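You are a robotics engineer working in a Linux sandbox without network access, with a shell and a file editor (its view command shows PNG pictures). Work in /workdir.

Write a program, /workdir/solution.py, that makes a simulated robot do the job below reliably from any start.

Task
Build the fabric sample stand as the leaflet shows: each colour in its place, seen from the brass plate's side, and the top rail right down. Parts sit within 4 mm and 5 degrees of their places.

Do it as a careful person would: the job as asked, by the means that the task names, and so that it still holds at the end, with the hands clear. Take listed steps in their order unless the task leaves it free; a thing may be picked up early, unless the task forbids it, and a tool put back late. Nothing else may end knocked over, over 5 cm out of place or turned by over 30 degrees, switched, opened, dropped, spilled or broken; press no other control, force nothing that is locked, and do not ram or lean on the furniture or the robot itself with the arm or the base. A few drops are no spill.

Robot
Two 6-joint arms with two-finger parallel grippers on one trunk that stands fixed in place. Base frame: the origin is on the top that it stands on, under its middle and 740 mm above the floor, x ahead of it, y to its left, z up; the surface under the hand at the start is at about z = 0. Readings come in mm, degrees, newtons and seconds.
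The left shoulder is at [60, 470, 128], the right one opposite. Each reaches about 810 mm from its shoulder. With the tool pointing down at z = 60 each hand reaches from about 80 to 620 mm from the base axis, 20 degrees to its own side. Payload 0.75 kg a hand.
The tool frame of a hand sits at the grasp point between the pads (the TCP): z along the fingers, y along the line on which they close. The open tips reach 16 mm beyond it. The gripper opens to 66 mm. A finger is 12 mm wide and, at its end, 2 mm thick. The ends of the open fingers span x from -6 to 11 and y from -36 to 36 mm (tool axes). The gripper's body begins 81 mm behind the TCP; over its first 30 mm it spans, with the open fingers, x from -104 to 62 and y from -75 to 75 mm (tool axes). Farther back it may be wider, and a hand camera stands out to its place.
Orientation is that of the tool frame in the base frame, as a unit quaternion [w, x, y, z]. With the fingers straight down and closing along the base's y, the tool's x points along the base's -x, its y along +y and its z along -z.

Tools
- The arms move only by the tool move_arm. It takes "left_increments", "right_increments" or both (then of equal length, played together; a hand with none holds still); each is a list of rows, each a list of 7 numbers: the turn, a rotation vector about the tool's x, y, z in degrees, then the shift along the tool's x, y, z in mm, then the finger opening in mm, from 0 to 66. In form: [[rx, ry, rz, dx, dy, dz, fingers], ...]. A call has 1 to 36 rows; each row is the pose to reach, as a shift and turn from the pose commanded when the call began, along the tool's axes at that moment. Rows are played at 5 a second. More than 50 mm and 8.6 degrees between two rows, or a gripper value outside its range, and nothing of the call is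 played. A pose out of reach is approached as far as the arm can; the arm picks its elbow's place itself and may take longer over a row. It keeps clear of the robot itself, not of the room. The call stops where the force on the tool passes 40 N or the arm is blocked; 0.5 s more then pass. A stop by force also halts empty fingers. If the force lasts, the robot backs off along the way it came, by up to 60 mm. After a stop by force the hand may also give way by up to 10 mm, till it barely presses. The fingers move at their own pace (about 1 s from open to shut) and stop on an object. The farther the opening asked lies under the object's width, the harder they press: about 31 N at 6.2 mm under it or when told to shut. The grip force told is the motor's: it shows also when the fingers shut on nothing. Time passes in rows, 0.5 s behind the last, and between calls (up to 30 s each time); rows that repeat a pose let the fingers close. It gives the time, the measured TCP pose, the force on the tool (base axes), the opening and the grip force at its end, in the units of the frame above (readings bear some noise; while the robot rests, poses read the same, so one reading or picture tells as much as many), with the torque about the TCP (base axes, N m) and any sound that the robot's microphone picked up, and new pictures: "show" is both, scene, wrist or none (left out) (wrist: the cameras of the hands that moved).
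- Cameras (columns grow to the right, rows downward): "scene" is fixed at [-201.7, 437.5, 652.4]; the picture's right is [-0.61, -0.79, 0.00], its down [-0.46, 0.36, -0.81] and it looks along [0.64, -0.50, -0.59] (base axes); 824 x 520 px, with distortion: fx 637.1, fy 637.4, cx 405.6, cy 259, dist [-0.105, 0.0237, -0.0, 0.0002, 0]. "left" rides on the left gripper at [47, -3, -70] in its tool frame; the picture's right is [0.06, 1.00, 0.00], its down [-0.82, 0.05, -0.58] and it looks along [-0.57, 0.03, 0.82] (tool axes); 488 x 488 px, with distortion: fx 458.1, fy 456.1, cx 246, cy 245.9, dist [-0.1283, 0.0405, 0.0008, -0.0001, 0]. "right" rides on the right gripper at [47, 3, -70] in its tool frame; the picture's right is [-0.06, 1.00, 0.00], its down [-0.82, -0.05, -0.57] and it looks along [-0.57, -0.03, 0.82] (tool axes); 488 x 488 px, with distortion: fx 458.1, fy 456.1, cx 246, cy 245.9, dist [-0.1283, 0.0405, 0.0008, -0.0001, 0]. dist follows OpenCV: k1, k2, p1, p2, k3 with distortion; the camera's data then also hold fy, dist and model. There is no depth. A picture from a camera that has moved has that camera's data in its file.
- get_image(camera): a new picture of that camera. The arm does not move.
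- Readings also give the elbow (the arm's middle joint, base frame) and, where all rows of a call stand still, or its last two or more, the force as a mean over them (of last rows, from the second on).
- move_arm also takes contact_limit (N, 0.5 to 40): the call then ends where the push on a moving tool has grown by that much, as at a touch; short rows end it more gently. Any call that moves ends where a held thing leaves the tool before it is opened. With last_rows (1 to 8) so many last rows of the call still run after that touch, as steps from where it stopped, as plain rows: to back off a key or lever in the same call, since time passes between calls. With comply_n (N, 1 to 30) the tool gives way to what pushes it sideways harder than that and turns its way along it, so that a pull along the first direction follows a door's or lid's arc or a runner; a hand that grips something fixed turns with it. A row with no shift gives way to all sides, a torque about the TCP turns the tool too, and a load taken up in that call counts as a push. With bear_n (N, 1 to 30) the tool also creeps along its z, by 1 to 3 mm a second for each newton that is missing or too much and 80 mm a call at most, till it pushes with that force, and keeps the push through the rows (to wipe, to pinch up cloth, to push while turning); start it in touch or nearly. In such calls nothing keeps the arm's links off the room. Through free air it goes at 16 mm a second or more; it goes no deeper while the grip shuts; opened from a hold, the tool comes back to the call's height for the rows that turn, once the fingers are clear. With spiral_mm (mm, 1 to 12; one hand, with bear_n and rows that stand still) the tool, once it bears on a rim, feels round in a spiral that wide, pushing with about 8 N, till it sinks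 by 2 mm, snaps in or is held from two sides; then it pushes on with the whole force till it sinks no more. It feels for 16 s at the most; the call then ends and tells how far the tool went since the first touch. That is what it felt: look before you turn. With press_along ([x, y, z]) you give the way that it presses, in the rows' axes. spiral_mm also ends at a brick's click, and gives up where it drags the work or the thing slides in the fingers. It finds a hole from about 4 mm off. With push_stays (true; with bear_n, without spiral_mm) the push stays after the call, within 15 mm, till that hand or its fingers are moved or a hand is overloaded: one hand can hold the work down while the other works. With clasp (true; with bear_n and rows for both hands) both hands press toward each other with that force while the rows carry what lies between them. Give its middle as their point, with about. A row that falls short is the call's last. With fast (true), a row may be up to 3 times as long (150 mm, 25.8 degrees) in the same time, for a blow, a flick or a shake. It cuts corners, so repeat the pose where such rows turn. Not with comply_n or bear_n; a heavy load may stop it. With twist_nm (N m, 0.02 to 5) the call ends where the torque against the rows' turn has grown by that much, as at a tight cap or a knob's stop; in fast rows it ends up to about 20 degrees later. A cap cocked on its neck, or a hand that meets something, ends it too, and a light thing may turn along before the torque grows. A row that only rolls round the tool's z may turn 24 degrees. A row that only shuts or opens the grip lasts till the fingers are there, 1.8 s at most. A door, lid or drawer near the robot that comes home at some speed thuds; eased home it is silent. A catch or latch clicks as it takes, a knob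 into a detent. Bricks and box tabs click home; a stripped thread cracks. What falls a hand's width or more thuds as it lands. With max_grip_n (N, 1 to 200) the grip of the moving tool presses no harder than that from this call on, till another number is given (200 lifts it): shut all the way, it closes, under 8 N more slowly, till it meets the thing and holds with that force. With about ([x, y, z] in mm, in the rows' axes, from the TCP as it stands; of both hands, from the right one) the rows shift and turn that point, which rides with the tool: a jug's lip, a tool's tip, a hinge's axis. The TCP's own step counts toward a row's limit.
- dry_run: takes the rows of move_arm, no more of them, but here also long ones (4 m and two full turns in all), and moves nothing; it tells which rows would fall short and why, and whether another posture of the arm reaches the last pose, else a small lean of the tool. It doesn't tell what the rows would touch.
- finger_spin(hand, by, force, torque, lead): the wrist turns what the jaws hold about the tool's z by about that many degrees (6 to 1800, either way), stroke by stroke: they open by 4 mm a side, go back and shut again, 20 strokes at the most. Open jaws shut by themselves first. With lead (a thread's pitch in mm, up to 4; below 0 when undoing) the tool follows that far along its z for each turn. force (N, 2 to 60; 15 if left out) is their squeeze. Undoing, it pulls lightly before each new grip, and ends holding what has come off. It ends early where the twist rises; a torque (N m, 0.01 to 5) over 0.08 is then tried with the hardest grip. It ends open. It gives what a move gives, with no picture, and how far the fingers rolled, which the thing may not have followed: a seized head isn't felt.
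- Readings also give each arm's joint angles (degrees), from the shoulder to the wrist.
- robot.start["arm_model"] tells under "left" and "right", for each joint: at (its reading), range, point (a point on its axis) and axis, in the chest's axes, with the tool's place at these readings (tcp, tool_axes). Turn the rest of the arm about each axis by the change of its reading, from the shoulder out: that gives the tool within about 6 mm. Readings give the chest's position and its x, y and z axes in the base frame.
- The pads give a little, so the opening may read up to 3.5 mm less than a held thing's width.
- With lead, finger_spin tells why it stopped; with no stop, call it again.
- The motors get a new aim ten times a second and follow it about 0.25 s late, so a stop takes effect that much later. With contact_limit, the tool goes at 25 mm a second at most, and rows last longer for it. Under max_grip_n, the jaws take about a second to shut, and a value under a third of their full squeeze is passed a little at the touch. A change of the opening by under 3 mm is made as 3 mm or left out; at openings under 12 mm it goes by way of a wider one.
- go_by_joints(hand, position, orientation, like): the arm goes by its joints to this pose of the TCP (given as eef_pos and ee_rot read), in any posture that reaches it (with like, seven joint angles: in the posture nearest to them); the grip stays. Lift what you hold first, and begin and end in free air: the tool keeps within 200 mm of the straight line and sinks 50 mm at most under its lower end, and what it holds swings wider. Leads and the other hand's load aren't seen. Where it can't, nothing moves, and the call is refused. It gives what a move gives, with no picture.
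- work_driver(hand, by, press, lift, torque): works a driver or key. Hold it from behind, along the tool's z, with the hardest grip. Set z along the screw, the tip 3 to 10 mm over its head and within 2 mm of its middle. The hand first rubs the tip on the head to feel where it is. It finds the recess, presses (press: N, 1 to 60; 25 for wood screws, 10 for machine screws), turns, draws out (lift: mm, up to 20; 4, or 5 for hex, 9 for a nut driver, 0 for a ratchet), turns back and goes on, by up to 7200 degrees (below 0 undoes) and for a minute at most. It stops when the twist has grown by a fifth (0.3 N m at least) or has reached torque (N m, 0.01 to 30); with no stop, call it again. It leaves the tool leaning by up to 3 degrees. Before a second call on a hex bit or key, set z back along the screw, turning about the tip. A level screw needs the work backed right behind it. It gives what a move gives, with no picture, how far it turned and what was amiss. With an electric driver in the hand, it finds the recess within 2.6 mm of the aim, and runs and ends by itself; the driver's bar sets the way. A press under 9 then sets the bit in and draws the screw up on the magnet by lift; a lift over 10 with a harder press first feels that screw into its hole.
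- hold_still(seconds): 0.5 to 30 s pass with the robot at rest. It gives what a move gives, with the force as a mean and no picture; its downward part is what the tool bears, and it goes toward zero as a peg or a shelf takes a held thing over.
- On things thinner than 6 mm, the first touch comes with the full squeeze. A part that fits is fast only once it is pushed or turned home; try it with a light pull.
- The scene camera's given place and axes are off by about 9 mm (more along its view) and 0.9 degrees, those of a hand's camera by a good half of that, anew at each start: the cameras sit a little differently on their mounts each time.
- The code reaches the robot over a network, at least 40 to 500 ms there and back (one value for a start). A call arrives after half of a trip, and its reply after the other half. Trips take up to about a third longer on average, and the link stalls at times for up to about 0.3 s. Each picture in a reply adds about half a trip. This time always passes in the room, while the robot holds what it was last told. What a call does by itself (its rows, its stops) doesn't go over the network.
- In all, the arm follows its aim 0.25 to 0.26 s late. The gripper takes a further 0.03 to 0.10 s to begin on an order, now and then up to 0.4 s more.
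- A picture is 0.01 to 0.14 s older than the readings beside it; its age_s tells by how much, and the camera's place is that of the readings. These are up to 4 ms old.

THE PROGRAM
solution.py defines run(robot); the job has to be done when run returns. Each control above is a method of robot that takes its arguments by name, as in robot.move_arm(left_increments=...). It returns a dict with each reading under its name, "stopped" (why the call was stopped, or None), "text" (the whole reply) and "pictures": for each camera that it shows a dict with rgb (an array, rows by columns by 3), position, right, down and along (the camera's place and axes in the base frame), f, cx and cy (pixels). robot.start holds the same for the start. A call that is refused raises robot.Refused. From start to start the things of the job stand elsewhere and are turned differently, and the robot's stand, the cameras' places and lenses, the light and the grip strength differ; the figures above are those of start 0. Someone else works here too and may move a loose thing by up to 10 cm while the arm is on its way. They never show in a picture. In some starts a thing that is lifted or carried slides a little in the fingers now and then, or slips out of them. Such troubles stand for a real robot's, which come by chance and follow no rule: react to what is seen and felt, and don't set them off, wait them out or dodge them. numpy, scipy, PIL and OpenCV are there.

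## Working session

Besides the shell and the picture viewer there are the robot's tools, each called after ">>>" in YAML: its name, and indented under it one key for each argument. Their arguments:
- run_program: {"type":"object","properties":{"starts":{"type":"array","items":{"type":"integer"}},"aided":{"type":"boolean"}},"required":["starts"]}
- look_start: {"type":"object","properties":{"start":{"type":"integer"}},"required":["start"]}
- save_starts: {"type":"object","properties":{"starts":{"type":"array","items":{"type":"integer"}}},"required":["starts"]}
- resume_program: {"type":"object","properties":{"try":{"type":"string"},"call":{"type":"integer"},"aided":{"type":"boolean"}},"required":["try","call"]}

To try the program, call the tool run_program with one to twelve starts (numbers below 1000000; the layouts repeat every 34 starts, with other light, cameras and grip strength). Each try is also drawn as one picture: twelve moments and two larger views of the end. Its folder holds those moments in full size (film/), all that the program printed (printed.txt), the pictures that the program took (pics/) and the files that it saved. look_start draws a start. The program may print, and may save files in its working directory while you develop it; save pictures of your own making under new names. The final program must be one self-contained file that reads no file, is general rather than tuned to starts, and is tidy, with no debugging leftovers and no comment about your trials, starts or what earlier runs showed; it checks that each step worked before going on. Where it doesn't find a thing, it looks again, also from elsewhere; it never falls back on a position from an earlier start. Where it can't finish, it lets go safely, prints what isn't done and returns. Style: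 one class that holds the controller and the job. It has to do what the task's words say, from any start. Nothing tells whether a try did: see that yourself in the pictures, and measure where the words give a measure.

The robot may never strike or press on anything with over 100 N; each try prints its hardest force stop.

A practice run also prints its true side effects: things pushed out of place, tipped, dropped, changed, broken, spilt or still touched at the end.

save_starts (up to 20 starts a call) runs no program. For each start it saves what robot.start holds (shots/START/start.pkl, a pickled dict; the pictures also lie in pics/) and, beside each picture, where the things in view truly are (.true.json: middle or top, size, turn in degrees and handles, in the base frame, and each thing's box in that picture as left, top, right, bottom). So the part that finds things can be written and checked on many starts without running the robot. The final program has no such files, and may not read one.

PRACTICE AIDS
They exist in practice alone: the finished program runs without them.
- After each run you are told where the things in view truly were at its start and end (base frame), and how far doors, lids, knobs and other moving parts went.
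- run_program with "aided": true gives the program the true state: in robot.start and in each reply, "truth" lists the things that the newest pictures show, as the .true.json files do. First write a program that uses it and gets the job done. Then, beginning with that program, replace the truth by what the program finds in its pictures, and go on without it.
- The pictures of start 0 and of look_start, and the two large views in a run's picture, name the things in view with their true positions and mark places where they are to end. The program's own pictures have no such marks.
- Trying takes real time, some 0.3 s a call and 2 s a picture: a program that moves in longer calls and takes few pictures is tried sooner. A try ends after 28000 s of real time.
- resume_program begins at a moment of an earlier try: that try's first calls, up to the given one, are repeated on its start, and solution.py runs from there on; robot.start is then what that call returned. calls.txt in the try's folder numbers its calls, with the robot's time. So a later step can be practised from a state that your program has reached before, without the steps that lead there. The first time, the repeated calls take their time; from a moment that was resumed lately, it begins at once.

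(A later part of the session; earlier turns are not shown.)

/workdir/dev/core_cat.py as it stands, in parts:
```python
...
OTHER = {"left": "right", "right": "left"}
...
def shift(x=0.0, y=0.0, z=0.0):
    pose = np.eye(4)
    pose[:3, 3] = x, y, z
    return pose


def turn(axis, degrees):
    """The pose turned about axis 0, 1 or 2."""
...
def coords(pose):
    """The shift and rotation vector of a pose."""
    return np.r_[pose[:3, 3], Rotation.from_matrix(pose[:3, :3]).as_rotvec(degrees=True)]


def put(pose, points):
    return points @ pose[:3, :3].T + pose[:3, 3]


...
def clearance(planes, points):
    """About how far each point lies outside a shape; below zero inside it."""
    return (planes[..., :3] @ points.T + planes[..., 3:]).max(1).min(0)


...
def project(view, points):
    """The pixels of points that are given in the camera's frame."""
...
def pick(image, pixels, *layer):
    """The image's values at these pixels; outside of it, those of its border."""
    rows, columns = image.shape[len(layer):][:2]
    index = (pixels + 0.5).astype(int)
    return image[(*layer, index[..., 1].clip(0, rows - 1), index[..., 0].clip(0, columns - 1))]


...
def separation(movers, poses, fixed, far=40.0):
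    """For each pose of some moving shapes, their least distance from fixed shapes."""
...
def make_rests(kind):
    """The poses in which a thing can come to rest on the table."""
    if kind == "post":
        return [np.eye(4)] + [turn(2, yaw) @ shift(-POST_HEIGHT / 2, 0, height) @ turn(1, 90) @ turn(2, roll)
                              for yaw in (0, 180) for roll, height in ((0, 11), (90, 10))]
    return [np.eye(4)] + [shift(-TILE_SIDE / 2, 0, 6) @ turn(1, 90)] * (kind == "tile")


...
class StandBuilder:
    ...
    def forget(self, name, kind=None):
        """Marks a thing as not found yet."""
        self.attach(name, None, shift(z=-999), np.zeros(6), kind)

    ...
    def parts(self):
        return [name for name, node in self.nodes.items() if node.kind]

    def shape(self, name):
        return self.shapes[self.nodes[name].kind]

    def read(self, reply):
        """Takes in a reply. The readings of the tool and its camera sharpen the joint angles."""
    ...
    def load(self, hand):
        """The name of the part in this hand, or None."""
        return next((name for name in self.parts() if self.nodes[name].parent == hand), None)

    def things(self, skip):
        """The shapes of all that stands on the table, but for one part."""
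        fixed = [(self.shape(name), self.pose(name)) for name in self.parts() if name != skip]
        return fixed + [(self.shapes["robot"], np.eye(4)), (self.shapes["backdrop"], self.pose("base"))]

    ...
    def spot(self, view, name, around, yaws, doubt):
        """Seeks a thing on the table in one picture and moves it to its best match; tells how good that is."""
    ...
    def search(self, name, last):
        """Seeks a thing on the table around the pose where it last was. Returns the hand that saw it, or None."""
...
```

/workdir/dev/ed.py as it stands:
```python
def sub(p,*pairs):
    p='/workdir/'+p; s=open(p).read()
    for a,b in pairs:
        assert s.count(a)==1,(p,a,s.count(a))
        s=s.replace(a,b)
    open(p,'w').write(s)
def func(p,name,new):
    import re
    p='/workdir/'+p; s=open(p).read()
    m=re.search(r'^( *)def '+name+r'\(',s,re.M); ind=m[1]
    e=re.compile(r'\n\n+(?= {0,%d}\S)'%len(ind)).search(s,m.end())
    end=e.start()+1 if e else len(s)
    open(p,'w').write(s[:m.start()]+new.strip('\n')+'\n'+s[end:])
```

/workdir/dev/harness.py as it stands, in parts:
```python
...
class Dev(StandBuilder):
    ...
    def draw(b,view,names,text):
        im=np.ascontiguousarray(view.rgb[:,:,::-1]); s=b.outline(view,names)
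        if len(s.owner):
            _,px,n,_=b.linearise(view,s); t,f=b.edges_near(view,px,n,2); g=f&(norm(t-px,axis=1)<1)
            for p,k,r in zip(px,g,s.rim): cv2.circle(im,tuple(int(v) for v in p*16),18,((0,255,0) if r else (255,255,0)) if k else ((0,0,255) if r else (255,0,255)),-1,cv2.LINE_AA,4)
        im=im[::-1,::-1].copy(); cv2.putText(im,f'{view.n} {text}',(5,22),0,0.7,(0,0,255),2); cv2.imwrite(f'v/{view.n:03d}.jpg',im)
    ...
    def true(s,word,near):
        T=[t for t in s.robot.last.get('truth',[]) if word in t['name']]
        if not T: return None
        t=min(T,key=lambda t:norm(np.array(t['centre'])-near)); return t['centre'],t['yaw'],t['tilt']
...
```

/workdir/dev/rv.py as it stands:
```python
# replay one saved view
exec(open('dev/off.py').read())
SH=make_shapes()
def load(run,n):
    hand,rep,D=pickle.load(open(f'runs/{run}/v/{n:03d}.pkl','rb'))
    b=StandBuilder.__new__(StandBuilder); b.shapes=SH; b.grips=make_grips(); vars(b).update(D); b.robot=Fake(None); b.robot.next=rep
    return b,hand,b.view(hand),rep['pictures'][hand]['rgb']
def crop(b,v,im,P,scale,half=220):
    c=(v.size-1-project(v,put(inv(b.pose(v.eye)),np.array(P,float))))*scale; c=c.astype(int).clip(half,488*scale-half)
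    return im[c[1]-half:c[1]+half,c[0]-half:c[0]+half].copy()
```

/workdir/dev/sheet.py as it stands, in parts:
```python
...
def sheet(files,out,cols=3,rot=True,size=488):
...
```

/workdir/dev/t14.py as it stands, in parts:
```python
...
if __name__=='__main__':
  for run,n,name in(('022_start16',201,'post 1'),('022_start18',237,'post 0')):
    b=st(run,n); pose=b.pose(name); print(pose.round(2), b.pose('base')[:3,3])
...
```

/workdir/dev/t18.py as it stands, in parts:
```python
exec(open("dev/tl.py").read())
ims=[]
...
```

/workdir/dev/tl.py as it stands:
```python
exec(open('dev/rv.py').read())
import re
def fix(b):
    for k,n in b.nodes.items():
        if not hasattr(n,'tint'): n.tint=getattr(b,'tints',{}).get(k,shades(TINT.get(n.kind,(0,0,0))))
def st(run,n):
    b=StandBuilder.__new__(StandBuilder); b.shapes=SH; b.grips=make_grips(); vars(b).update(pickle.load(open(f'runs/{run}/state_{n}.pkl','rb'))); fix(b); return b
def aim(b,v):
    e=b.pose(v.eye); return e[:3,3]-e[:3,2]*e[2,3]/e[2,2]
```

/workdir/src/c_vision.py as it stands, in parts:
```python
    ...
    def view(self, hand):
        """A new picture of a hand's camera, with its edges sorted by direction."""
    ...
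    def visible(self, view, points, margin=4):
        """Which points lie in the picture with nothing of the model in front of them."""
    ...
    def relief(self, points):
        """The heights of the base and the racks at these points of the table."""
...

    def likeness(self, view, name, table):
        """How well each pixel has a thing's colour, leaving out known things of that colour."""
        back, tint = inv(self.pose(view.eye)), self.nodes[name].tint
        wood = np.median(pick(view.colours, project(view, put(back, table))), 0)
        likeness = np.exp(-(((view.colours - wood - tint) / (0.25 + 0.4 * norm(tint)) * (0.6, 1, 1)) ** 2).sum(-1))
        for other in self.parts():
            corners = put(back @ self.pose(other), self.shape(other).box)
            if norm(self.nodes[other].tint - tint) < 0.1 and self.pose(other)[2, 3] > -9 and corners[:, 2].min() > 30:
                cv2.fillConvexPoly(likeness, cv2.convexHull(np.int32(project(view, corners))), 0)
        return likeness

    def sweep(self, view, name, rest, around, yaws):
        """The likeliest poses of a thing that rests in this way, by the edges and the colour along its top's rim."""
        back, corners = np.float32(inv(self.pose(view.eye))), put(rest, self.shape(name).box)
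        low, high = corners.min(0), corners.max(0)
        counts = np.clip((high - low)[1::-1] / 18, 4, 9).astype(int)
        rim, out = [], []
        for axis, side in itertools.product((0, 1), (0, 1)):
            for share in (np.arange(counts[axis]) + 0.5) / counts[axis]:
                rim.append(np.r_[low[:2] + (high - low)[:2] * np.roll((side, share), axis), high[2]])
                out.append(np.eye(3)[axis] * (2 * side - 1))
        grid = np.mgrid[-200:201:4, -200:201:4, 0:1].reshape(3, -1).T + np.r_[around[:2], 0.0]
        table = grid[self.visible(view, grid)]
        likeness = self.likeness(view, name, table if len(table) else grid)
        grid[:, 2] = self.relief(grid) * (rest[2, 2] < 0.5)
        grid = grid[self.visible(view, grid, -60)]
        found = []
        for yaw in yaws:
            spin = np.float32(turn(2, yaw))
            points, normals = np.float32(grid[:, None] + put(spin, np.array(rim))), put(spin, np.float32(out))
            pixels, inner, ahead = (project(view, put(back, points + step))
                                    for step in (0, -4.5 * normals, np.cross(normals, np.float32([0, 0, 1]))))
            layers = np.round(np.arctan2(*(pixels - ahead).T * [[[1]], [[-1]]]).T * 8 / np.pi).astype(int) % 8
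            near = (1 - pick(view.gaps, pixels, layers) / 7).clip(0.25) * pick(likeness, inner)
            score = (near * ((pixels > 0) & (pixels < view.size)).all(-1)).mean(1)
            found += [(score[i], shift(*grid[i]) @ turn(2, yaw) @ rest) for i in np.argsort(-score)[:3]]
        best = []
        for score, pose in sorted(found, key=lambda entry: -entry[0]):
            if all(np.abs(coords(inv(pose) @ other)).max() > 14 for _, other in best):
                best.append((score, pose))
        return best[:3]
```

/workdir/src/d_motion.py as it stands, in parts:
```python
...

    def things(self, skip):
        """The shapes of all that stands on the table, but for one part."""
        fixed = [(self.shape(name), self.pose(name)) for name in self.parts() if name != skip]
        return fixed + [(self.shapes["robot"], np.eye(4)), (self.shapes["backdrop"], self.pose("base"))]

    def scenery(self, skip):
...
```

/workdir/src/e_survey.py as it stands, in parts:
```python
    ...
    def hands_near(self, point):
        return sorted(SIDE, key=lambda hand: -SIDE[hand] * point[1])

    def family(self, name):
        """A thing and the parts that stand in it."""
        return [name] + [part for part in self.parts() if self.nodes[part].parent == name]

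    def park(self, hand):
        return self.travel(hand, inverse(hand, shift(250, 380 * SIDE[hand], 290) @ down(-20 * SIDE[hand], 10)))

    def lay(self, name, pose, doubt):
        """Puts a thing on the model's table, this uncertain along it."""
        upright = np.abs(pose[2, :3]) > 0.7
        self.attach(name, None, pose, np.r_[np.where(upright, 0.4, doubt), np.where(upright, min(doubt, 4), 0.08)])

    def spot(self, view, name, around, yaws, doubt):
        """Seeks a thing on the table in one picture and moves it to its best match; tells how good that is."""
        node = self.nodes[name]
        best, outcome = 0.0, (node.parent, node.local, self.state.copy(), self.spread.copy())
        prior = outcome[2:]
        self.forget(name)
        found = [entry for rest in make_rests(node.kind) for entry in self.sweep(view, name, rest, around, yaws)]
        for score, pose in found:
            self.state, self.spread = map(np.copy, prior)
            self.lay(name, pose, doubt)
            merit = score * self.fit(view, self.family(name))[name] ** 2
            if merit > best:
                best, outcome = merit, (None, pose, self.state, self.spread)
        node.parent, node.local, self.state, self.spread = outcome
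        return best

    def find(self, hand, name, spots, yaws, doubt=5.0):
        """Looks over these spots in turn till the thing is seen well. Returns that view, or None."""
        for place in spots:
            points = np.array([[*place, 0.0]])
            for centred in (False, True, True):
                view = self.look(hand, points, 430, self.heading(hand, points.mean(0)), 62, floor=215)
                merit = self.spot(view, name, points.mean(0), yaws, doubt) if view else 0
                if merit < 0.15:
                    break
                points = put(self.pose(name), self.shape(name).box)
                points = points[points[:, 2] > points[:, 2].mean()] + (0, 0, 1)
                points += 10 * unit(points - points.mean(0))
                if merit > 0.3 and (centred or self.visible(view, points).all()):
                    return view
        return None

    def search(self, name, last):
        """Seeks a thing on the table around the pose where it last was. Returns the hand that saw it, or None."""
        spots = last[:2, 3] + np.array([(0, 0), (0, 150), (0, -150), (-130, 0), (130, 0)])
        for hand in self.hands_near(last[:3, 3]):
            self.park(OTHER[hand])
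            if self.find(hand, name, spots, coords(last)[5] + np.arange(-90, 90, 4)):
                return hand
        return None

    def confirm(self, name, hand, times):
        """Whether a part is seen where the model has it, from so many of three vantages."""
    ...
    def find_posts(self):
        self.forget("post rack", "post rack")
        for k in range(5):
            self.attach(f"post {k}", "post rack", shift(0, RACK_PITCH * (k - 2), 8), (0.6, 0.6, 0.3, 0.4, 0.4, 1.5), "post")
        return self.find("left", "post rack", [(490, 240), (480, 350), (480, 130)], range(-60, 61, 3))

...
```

View /workdir/dev/a.png

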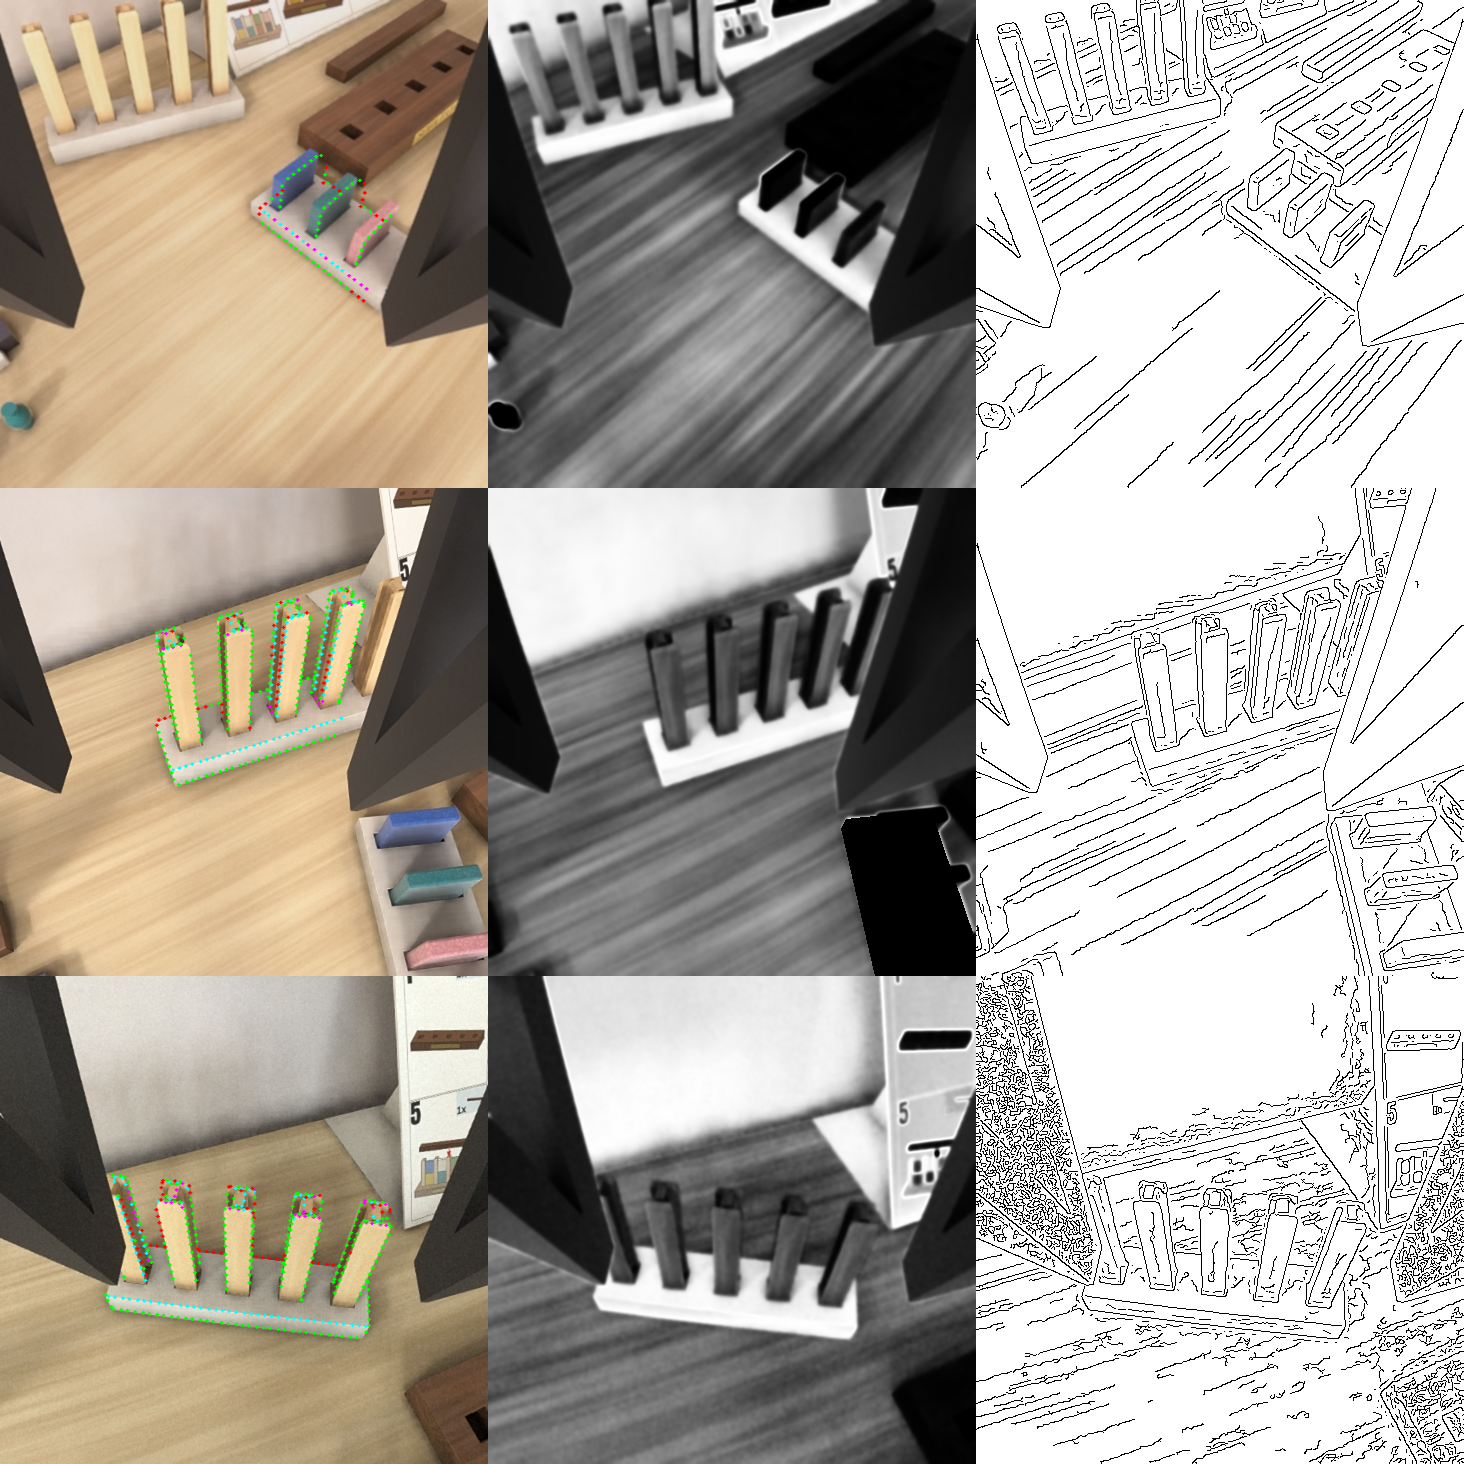

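```bash
cd /workdir && cat dev/layouts.py | head -20; python3 - <<'E'
import json,glob,collections
import numpy as np
R=collections.defaultdict(list)
for d in sorted(glob.glob('shots/*')):
    seen={}
    for f in glob.glob(d+'/pics/*.true.json'):
        J=json.load(open(f))
        T=J if isinstance(J,list) else J.get('things',J)
        for t in T:
            seen[(t['name'],tuple(np.round(t.get('centre',t.get('top',[0])))))]=t
    for (n,c),t in seen.items(): R[n+(' L' if c[1]>0 and 'holder' in n else '')].append((*c,t.get('yaw',0)))
for n,v in R.items():
    v=np.array(v,float); print(n,len(v),v.min(0),v.max(0))
E
```

```text
import json,glob,numpy as np,pickle
L={}
for s in range(34):
    T=[]
    for f in glob.glob(f'shots/{s}/pics/*.true.json'):
        for t in json.load(open(f))['things']:
            if not any(u['name']==t['name'] and u['centre']==t['centre'] for u in T): T.append(t)
    L[s]=T
if __name__=='__main__':
  for s,T in L.items():
    def f(n): return ' '.join(f"({t['centre'][0]:.0f},{t['centre'][1]:.0f},{t['yaw']:.0f})" for t in T if n in t['name'])
    print(s,'B',f('base'),'R',f('rail'),'P',f('post holder'),'T',f('tile holder'),len([t for t in T if 'fabric tile' in t['name']]),len([t for t in T if 'grooved' in t['name']]))
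  print(set(t['name'] for T in L.values() for t in T))
grooved post 168 [ 430.   70.   81. -117.] [587. 391.  81. -70.]
fabric tile 269 [  85. -428.   34. -126.] [452. 286.  34. -63.]
top rail 34 [ 391. -359.   10. -100.] [483. -83.  10.  94.]
sample stand base 4 [ 335. -100.   17.  -90.] [335. -50.  17. -90.]
tile holder L 10 [ 249.  144.   10. -113.] [352. 252.  10. -75.]
sample stand leaflet 1 [ 626. -181.  133.  -91.] [ 626. -181.  133.  -91.]
model vase 16 [263. 472.  19. -90.] [313. 572.  19. -90.]
tile holder 23 [ 231. -363.   10. -123.] [ 349. -254.   10.  -66.]
model drawer 14 [340. 513.  10. -90.] [390. 563.  10. -90.]
post holder L 2 [ 468.  273.   14. -117.] [526. 296.  14. -96.]
model window 3 [417. 625.  76. -90.] [467. 675.  76. -90.]
```

```bash
cd /workdir && python3 - <<'E'
exec(open('dev/ed.py').read())
func('src/c_vision.py','likeness','''
    def likeness(self, view, name, table):
        """How well each pixel has a thing's colour, leaving out known things of that colour."""
        back, tint = inv(self.pose(view.eye)), self.nodes[name].tint
        wood = np.median(pick(view.colours, project(view, put(back, table))), 0)
        likeness = np.exp(-(((view.colours - wood - tint) / (0.25 + 0.4 * norm(tint)) * (0.6, 1, 1)) ** 2).sum(-1))
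        for other in self.parts():
            corners = put(back @ self.pose(other), self.shape(other).box)
            if norm(self.nodes[other].tint - tint) < 0.1 and self.pose(other)[2, 3] > -9 and corners[:, 2].min() > 30:
                cv2.fillConvexPoly(likeness, cv2.convexHull(np.int32(project(view, corners))), 0)
        return likeness
''')
func('src/c_vision.py','sweep','''
    def sweep(self, view, name, rest, around, yaws):
        """The likeliest poses of a thing that rests in this way, by the edges and the colours along its top's rim."""
        eye, corners = np.float32(self.pose(view.eye)), put(rest, self.shape(name).box)
        low, high = corners.min(0), corners.max(0)
        counts = np.clip((high - low)[1::-1] / 18, 4, 9).astype(int)
        rim, out = [], []
        for axis, side in itertools.product((0, 1), (0, 1)):
            for share in (np.arange(counts[axis]) + 0.5) / counts[axis]:
                rim.append(np.r_[low[:2] + (high - low)[:2] * np.roll((side, share), axis), high[2]])
                out.append(np.eye(3)[axis] * (2 * side - 1))
        grid = np.mgrid[-200:201:4, -200:201:4, 0:1].reshape(3, -1).T + np.r_[around[:2], 0.0]
        table = grid[self.visible(view, grid)]
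        likeness = self.likeness(view, name, table if len(table) else grid)
        plain = 1 - 0.7 * np.median(likeness)
        grid[:, 2] = self.relief(grid) * (rest[2, 2] < 0.5)
        grid = grid[self.visible(view, grid, -60)]
        found = []
        for yaw in yaws:
            spin = np.float32(turn(2, yaw))
            points, normals = np.float32(grid[:, None] + put(spin, np.array(rim))), put(spin, np.float32(out))
            beside = points + 5 * normals
            beside[..., 2] -= high[2] * (((eye[:3, 3] - points) * normals).sum(-1) > 0)
            pixels, inner, outer, ahead = (project(view, put(inv(eye), place)) for place in (
                points, points - 4.5 * normals, beside, points + np.cross(normals, np.float32([0, 0, 1]))))
            layers = np.round(np.arctan2(*(pixels - ahead).T * [[[1]], [[-1]]]).T * 8 / np.pi).astype(int) % 8
            contrast = pick(likeness, inner) * ((1 - 0.7 * pick(likeness, outer)) / plain).clip(0, 1)
            near = (1 - pick(view.gaps, pixels, layers) / 7).clip(0.25) * contrast
            score = (near * ((pixels > 0) & (pixels < view.size)).all(-1)).mean(1)
            found += [(score[i], shift(*grid[i]) @ turn(2, yaw) @ rest) for i in np.argsort(-score)[:3]]
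        best = []
        for score, pose in sorted(found, key=lambda entry: -entry[0]):
            if all(np.abs(coords(inv(pose) @ other)).max() > 14 for _, other in best):
                best.append((score, pose))
        return best[:4]
''')
E
cat > dev/t17.py <<'E'
exec(open("dev/tl.py").read())
for run in sys.argv[1:]:
    out=[]
    for l in open(f'runs/{run}/out.txt'):
        m=re.search(r'spot (\d+) (base|rail|post rack|left rack|right rack) ([\d.]+) \[(.*)\]',l)
        if not m: continue
        b,h,v,rgb=load(run,int(m[1])); fix(b); old=np.array(m[4].split(),float); t=time.time()
        S=[]; f=b.fit
        def fit(*a,**k): r=f(*a,**k); S.append(r); return r
        b.fit=fit
        r=b.spot(v,m[2],aim(b,v),range(-48,49,3),25 if m[2]=='base' else 5); c=coords(b.pose(m[2]))
        s=max(S,key=lambda s:s[m[2]]) if S else {}
        out.append(f"{m[2][0]+m[2][-1]} {r:.2f}({s.get(m[2],0):.2f})"+('' if norm(c[:3]-old[:3])<6 else f' ERR{m[1]}:{norm(c[:3]-old[:3]):.0f}'))
    print(run,' | '.join(out),flush=True)
E
cat > dev/t16.py <<'E'
exec(open("dev/tl.py").read())
def trial(run,n,name,c):
    b,h,v,rgb=load(run,n); fix(b); a=aim(b,v); b.forget(name); out=[]; t=time.time()
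    P=np.array([c]); vis=b.visible(v,P+(0,0,12))[0]
    sw=b.sweep
    def sweep(*a):
        r=sw(*a); out.extend(f"{s:.2f}{'*' if norm(put(p,np.array([0,0,b.shape(name).high[2]/2]))-c)<10 else ''}" for s,p in r[:2]); return r
    b.sweep=sweep
    m=b.spot(v,name,a,np.arange(-90,90,4),5); cc=put(b.pose(name),np.array([0,0,b.shape(name).high[2]/2]))
    print(run,n,name,'vis',vis,' '.join(out),'| merit',round(m,2),'err',round(norm(cc-c)),f'{time.time()-t:.0f}s',flush=True)
    return draw(b,v,[name],rgb,text=f'{n} {m:.2f}')
if __name__=='__main__':
    I=[]
    for n in(34,36,38,41): I.append(trial('022_start15',n,'post 4',(333,-72,45)))
    for n in(55,56): I.append(trial('022_start16',n,'post 1',(582,156,11)))
    for n in(64,65,66,67): I.append(trial('022_start18',n,'post 0',(358,141,11)))
    for n in(37,38): I.append(trial('023_start18',n,'post 0',(358,141,11)))
    sheet(I,'dev/a.png',4,400)
E
export OMP_NUM_THREADS=1 OPENBLAS_NUM_THREADS=1
(timeout 560 python3 dev/t16.py > dev/o1.txt 2>&1 &) ; timeout 560 python3 dev/t17.py 018_start1 018_start8 019_start10 019_start12 019_start13 019_start14 019_start4 019_start5 022_start15 022_start17 > dev/o2.txt 2>&1; sleep 30; cat dev/o1.txt dev/o2.txt
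```

```text
022_start15 34 post 4 vis True 0.50 0.50 0.84* 0.45* 0.92* 0.45* 0.84* 0.46 0.92* 0.34 | merit 0.84 err 2 15s
022_start15 36 post 4 vis False 0.37 0.37 0.37 0.37 0.37 0.37 0.37 0.37 0.37 0.37 | merit 0.22 err 318 15s
022_start15 38 post 4 vis False 0.58 0.55 0.47 0.46 0.43 0.43 0.47 0.46 0.43 0.43 | merit 0.17 err 369 15s
022_start15 41 post 4 vis True 0.49 0.40 0.82* 0.44 0.84* 0.44 0.82* 0.44 0.84* 0.44 | merit 0.55 err 3 14s
022_start16 55 post 1 vis True 0.32 0.32 0.43 0.40 0.40 0.37 0.43 0.40 0.40 0.37 | merit 0.34 err 2 17s
022_start16 56 post 1 vis True 0.46 0.45 0.48 0.48 0.52 0.47 0.48 0.48 0.52 0.47 | merit 0.3 err 87 16s
022_start18 64 post 0 vis True 0.43 0.42 0.63* 0.36 0.64* 0.35 0.63* 0.43* 0.64* 0.43* | merit 0.61 err 1 16s
022_start18 65 post 0 vis False 0.43 0.41 0.42 0.38 0.41 0.38 0.42 0.38 0.41 0.38 | merit 0.27 err 393 17s
022_start18 66 post 0 vis True 0.53 0.53 0.48 0.42 0.45 0.43 0.48 0.42 0.45 0.43 | merit 0.36 err 345 17s
022_start18 67 post 0 vis True 0.44 0.43 0.68* 0.38 0.66* 0.45* 0.68* 0.38 0.66* 0.37 | merit 0.67 err 1 15s
023_start18 37 post 0 vis False 0.41 0.41 0.35 0.34 0.34 0.34 0.35 0.34 0.34 0.34 | merit 0.21 err 212 14s
023_start18 38 post 0 vis True 0.41 0.41 0.38 0.35 0.38 0.36 0.38 0.35 0.38 0.36 | merit 0.34 err 197 14s
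018_start1 be 0.48(0.99) | be 0.64(0.99) | rk 0.52(1.00) | rk 0.59(1.00) | rl 0.53(1.00) | rl 0.52(1.00) | lk 0.30(1.00) | lk 0.48(0.98) | pk 0.51(0.98) | pk 0.57(1.00)
018_start8 be 0.53(1.00) | rk 0.66(1.00) | rk 0.68(1.00) | rl 0.42(1.00) | rl 0.54(1.00) | lk 0.48(1.00) | lk 0.53(1.00) | pk 0.58(1.00) | pk 0.57(1.00)
019_start10 be 0.43(1.00) | be 0.62(1.00) | rk 0.43(0.93) | rk 0.59(1.00) | rl 0.45(0.98) | rl 0.63(1.00) | lk 0.42(1.00) | lk 0.48(1.00) | pk 0.42(0.92) | pk 0.53(0.95)
019_start12 be 0.65(1.00) | be 0.69(1.00) | rk 0.53(0.98) | rk 0.60(1.00) | rl 0.57(0.96) | lk 0.55(1.00) | pk 0.36(0.81) | pk 0.35(0.83)
019_start13 be 0.57(0.99) | rk 0.57(1.00) | rk 0.63(1.00) | rl 0.64(0.99) | rl 0.62(0.99) | lk 0.52(1.00) | pk 0.34(0.78) | pk 0.33(0.75)
019_start14 be 0.51(1.00) | be 0.62(0.99) | rk 0.60(1.00) | rk 0.62(1.00) | rl 0.48(1.00) | rl 0.55(1.00) | lk 0.50(1.00) | lk 0.51(1.00) | pk 0.45(0.95) | pk 0.51(0.95)
019_start4 be 0.49(1.00) | be 0.61(1.00) | rk 0.60(0.98) | rl 0.54(1.00) | rl 0.54(1.00) | lk 0.43(1.00) | lk 0.58(1.00) | pk 0.31(0.84) | pk 0.42(0.97)
019_start5 be 0.52(0.99) | be 0.65(0.99) | rk 0.58(1.00) | rl 0.53(0.90) | lk 0.57(1.00) | pk 0.36(0.82) | pk 0.41(0.83)
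022_start15 be 0.61(1.00) | be 0.61(1.00) | rk 0.59(0.99) | rl 0.74(1.00) | lk 0.56(1.00) | lk 0.57(1.00) | pk 0.44(0.86) | pk 0.45(0.88) | be 0.65(0.97) | be 0.61(0.97) | rk 0.63(1.00) | rl 0.62(1.00) | lk 0.53(1.00) | lk 0.51(0.98) | pk 0.36(0.80) | pk 0.40(0.79)
022_start17 be 0.54(0.99) | be 0.61(1.00) | rk 0.48(1.00) | rk 0.61(1.00) | rl 0.61(0.98) | rl 0.56(1.00) | lk 0.58(1.00) | lk 0.60(1.00) | pk 0.51(0.96) | pk 0.44(0.85) | be 0.43(0.95) | be 0.37(0.95) | rk 0.81(0.99) | rl 0.57(1.00) | lk 0.71(1.00) | pk 0.77(0.94) | be 0.36(0.94) | be 0.30(0.87) | rk 0.84(1.00) | rl 0.58(1.00) | lk 0.77(1.00) | pk 0.67(1.00) | be 0.36(0.95) | be 0.46(0.93) | rk 0.86(1.00) | lk 0.77(1.00) | pk 0.79(0.98)
```

View /workdir/dev/a.png

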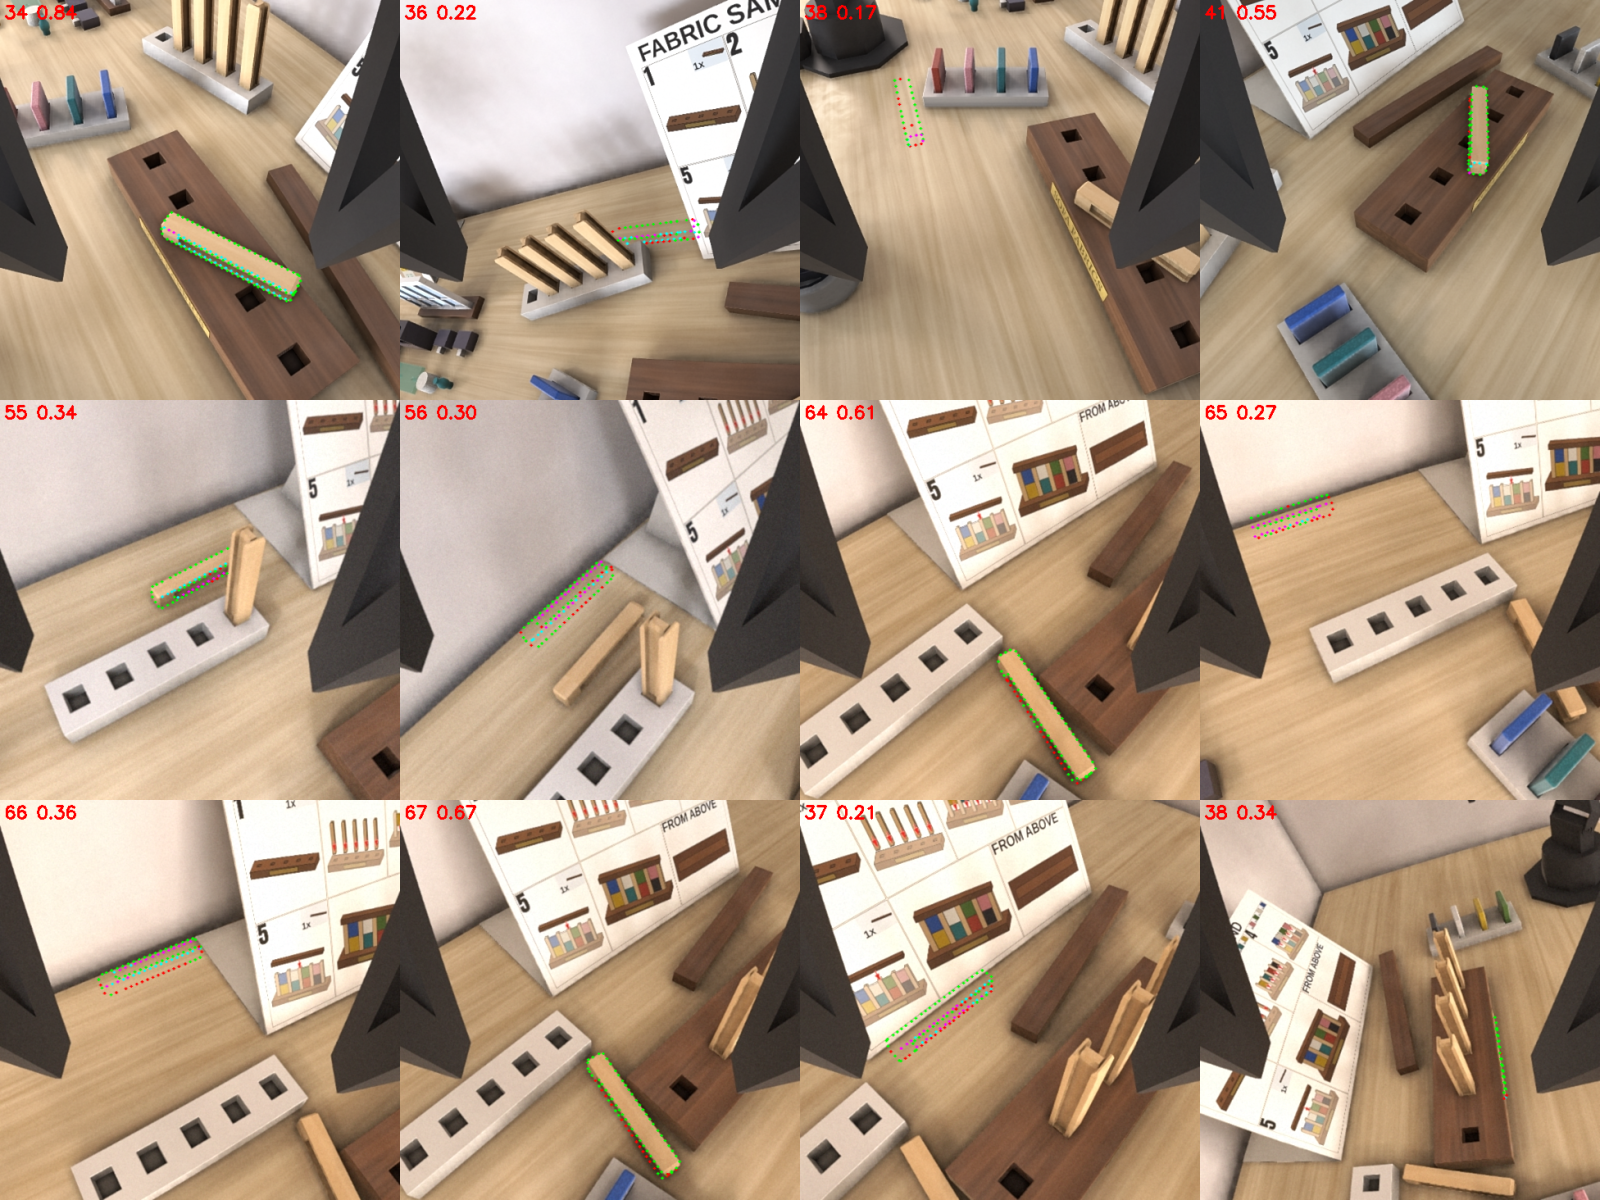

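```bash
cd /workdir && python3 - <<'E'
exec(open('dev/ed.py').read())
sub('src/c_vision.py',('''        grid = grid[self.visible(view, grid, -60)]
''','''        grid = grid[self.visible(view, grid, -60)]
        grid = grid[clearance(self.shapes["backdrop"].planes, put(inv(self.pose("base")), grid + (0, 0, 2))) > 25]
'''))
func('src/e_survey.py','spot','''
    def spot(self, view, name, around, yaws, doubt):
        """Seeks a thing on the table in one picture and moves it to its best match; tells how good that is."""
        node = self.nodes[name]
        best, outcome = 0.0, (node.parent, node.local, self.state.copy(), self.spread.copy())
        prior = outcome[2:]
        self.forget(name)
        fixed = self.things(name)
        found = [entry for rest in make_rests(node.kind) for entry in self.sweep(view, name, rest, around, yaws)]
        for score, pose in found:
            self.state, self.spread = map(np.copy, prior)
            self.lay(name, pose, doubt)
            shares = self.fit(view, self.family(name))
            merit = math.sqrt(score) * max(shares[name], np.mean(list(shares.values()))) ** 4
            if merit > best and separation([(self.shape(name), np.eye(4))], self.pose(name)[None], fixed)[0] > -8:
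                best, outcome = merit, (None, pose, self.state, self.spread)
        node.parent, node.local, self.state, self.spread = outcome
        return best
''')
E
export OMP_NUM_THREADS=1 OPENBLAS_NUM_THREADS=1
(timeout 560 python3 dev/t16.py > dev/o1.txt 2>&1 &) ; timeout 560 python3 dev/t17.py 018_start1 018_start8 019_start10 019_start12 019_start13 019_start14 019_start4 019_start5 022_start15 022_start17 > dev/o2.txt 2>&1; sleep 10; cat dev/o1.txt dev/o2.txt
```

```text
022_start15 34 post 4 vis True 0.50 0.50 0.84* 0.45* 0.92* 0.45* 0.84* 0.46 0.92* 0.34 | merit 0.92 err 2 15s
022_start15 36 post 4 vis False 0.37 0.37 0.36 0.35 0.37 0.34 0.36 0.35 0.37 0.34 | merit 0.08 err 392 11s
022_start15 38 post 4 vis False 0.58 0.55 0.47 0.46 0.43 0.43 0.47 0.46 0.43 0.43 | merit 0.11 err 369 16s
022_start15 41 post 4 vis True 0.49 0.40 0.82* 0.44 0.84* 0.44 0.82* 0.44 0.84* 0.44 | merit 0.41 err 3 12s
022_start16 55 post 1 vis True 0.32 0.31 0.34 0.33 0.35* 0.34 0.34 0.33 0.35* 0.35 | merit 0.17 err 153 11s
022_start16 56 post 1 vis True 0.46 0.45 0.39 0.38 0.38 0.37 0.39 0.38 0.38 0.37 | merit 0.09 err 89 10s
022_start18 64 post 0 vis True 0.43 0.42 0.63* 0.36 0.64* 0.35 0.63* 0.43* 0.64* 0.43* | merit 0.75 err 1 9s
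022_start18 65 post 0 vis False 0.43 0.41 0.38 0.38 0.38 0.38 0.38 0.38 0.38 0.38 | merit 0.18 err 162 15s
022_start18 66 post 0 vis True 0.43 0.42 0.41 0.39 0.40 0.39 0.41 0.39 0.40 0.39 | merit 0.17 err 166 11s
022_start18 67 post 0 vis True 0.44 0.43 0.68* 0.38 0.66* 0.45* 0.68* 0.38 0.66* 0.37 | merit 0.78 err 1 12s
023_start18 37 post 0 vis False 0.37 0.36 0.34 0.33 0.34 0.34 0.34 0.33 0.34 0.34 | merit 0.11 err 184 10s
023_start18 38 post 0 vis True 0.36 0.35 0.38 0.35 0.38 0.36 0.38 0.35 0.38 0.36 | merit 0.13 err 200 8s
018_start1 be 0.67(0.99) | be 0.78(0.99) | rk 0.08(1.00) ERR9:46 | rk 0.00(1.00) | rl 0.73(1.00) | rl 0.72(1.00) | lk 0.55(1.00) | lk 0.66(0.98) | pk 0.67(0.98) | pk 0.76(1.00)
018_start8 be 0.73(1.00) | rk 0.81(1.00) | rk 0.83(1.00) | rl 0.65(1.00) | rl 0.73(1.00) | lk 0.69(1.00) | lk 0.73(1.00) | pk 0.76(1.00) | pk 0.76(1.00)
019_start10 be 0.64(1.00) | be 0.77(1.00) | rk 0.35(0.93) ERR9:35 | rk 0.00(1.00) | rl 0.62(0.98) | rl 0.79(1.00) | lk 0.65(1.00) | lk 0.69(1.00) | pk 0.51(0.92) | pk 0.63(1.00)
019_start12 be 0.80(1.00) | be 0.81(1.00) | rk 0.33(0.98) ERR9:93 | rk 0.00(1.00) | rl 0.67(0.96) | lk 0.74(1.00) | pk 0.47(0.95) | pk 0.40(0.83)
019_start13 be 0.74(0.99) | rk 0.75(1.00) | rk 0.80(1.00) | rl 0.78(0.99) | rl 0.76(0.99) | lk 0.72(1.00) | pk 0.27(0.78) | pk 0.25(0.75)
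019_start14 be 0.70(1.00) | be 0.77(0.99) | rk 0.78(1.00) | rk 0.78(1.00) | rl 0.69(1.00) | rl 0.74(1.00) | lk 0.71(1.00) | lk 0.71(1.00) | pk 0.56(0.94) | pk 0.62(0.98)
019_start4 be 0.70(1.00) | be 0.78(1.00) | rk 0.74(0.98) | rl 0.73(1.00) | rl 0.73(1.00) | lk 0.61(1.00) | lk 0.76(1.00) | pk 0.34(0.84) | pk 0.59(0.97)
019_start5 be 0.65(0.99) | be 0.79(0.99) | rk 0.76(1.00) | rl 0.50(0.88) | lk 0.75(1.00) | pk 0.45(0.82) | pk 0.37(0.83)
022_start15 be 0.78(1.00) | be 0.78(1.00) | rk 0.74(0.99) | rl 0.86(1.00) | lk 0.75(1.00) | lk 0.75(1.00) | pk 0.51(0.86) | pk 0.48(0.88) | be 0.73(0.97) | be 0.67(0.97) | rk 0.79(1.00) | rl 0.79(1.00) | lk 0.73(1.00) | lk 0.68(0.98) | pk 0.47(0.80) | pk 0.50(0.79)
022_start17 be 0.72(0.99) | be 0.78(1.00) | rk 0.65(1.00) | rk 0.78(1.00) | rl 0.74(0.99) | rl 0.75(1.00) | lk 0.76(1.00) | lk 0.78(1.00) | pk 0.64(0.96) | pk 0.41(0.85) | be 0.57(0.95) | be 0.54(0.95) | rk 0.86(1.00) | rl 0.75(1.00) | lk 0.84(1.00) | pk 0.74(0.94) | be 0.47(0.94) | be 0.33(0.87) | rk 0.92(1.00) | rl 0.76(1.00) | lk 0.87(1.00) | pk 0.82(1.00) | be 0.48(0.95) | be 0.55(0.93) | rk 0.93(1.00) | lk 0.87(1.00) | pk 0.83(0.98)
```

```bash
cd /workdir && cat > dev/t18.py <<'E'
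exec(open("dev/tl.py").read())
ims=[]
for run,n,name,yaws in(('019_start13',20,'post rack',range(-60,61,3)),('019_start5',19,'post rack',range(-60,61,3))):
    b,h,v,rgb=load(run,n); fix(b); a=aim(b,v)
    r=b.spot(v,name,a,yaws,5); print(r,coords(b.pose(name)),b.fit(v,b.family(name)))
    c=put(b.pose(name),np.array([0,0,50.]))
    ims+=[crop(b,v,draw(b,v,b.family(name),rgb,3),c,3,450)]
sheet(ims,'dev/a.png',2,900)
E
python3 dev/t18.py
```

```text
0.24713593288443772 [522.62 272.3   -0.33   0.03  -0.   -27.39] {'post rack': np.float64(0.7301587301587301), 'post 0': np.float64(0.8431372549019608), 'post 1': np.float64(0.8541666666666666), 'post 2': np.float64(0.7872340425531915), 'post 3': np.float64(0.6875), 'post 4': np.float64(0.6333333333333333)}
0.3685723654960005 [484.16 228.14  -0.08   0.01  -0.01   5.27] {'post rack': np.float64(0.819672131147541), 'post 0': np.float64(0.9795918367346939), 'post 1': np.float64(0.96), 'post 2': np.float64(0.7777777777777778), 'post 3': np.float64(0.7021276595744681), 'post 4': np.float64(0.8636363636363636)}
```

View /workdir/dev/a.png

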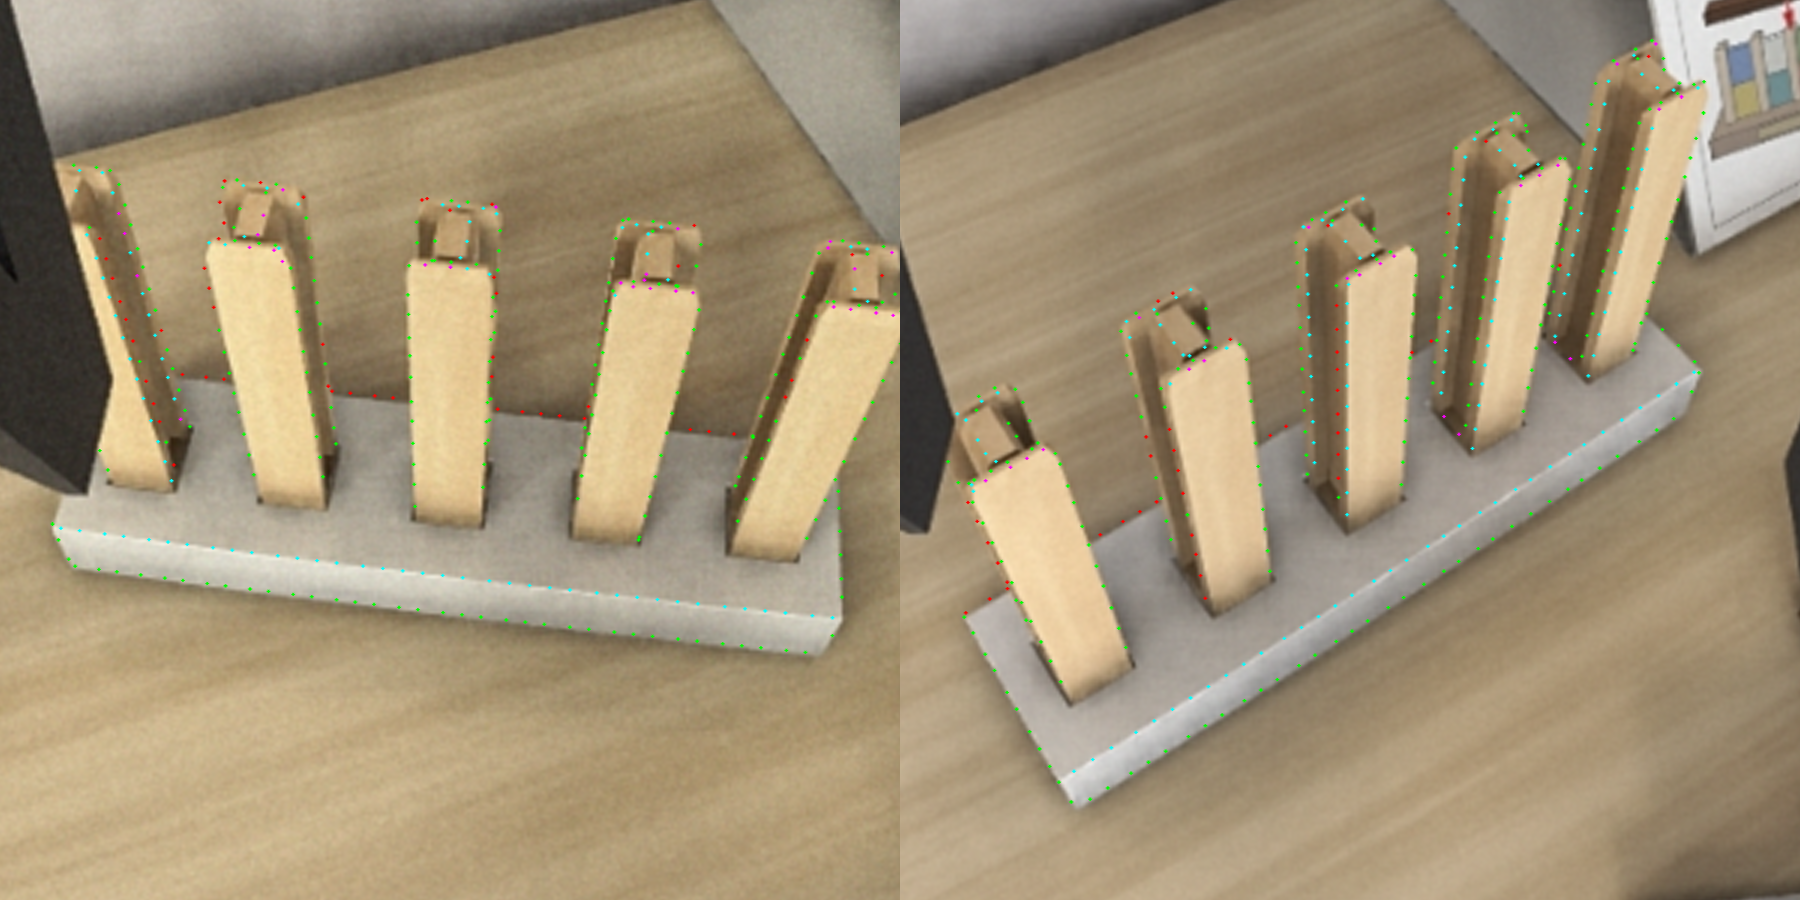

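```bash
cd /workdir && python3 - <<'E'
exec(open('dev/ed.py').read())
sub('src/e_survey.py',('''        fixed = self.things(name)
''','''        fixed = self.kit(name)
'''),('''            shares = self.fit(view, self.family(name))
            merit = math.sqrt(score) * max(shares[name], np.mean(list(shares.values()))) ** 4
''','''            shares = self.fit(view, self.family(name))
            merit = math.sqrt(score) * shares[name] ** (4 if len(shares) == 1 else 2)
'''),('if merit < 0.15:','if merit < 0.12:'),
('range(-90, 90, 4))\n        for name in self.family(rack)','range(-54, 55, 3))\n        for name in self.family(rack)'),
('range(-60, 61, 3)','range(-54, 55, 3)'))
func('src/e_survey.py','search','''
    def search(self, name, last):
        """Seeks a thing on the table around the pose where it last was. Returns the hand that saw it, or None."""
        spots = last[:2, 3] + np.array([(0, 0), (0, 150), (0, -150), (-130, 0), (130, 0)])
        for hand in self.hands_near(last[:3, 3]):
            self.park(OTHER[hand])
            if self.find(hand, name, spots, coords(last)[5] + np.arange(-90, 90, 4)):
                return hand
        return None
''')
sub('src/d_motion.py',('''    def things(self, skip):
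        """The shapes of all that stands on the table, but for one part."""
        fixed = [(self.shape(name), self.pose(name)) for name in self.parts() if name != skip]
        return fixed + [(self.shapes["robot"], np.eye(4)), (self.shapes["backdrop"], self.pose("base"))]
''','''    def kit(self, skip):
        return [(self.shape(name), self.pose(name)) for name in self.parts() if name != skip]

    def things(self, skip):
        """The shapes of all that stands on the table, but for one part."""
        return self.kit(skip) + [(self.shapes["robot"], np.eye(4)), (self.shapes["backdrop"], self.pose("base"))]
'''))
sub('src/e_survey.py',('''        fixed = self.kit(name)
''','''        fixed = self.kit(name)
'''))
E
grep -n "family\|def kit" src/e_survey.py | head
```

```text
11:    def family(self, name):
34:            shares = self.fit(view, self.family(name))
76:            if view and self.fit(view, self.family(holder or name))[name] > 0.65:
98:        for name in self.family(rack)[1:] if view else ():
```

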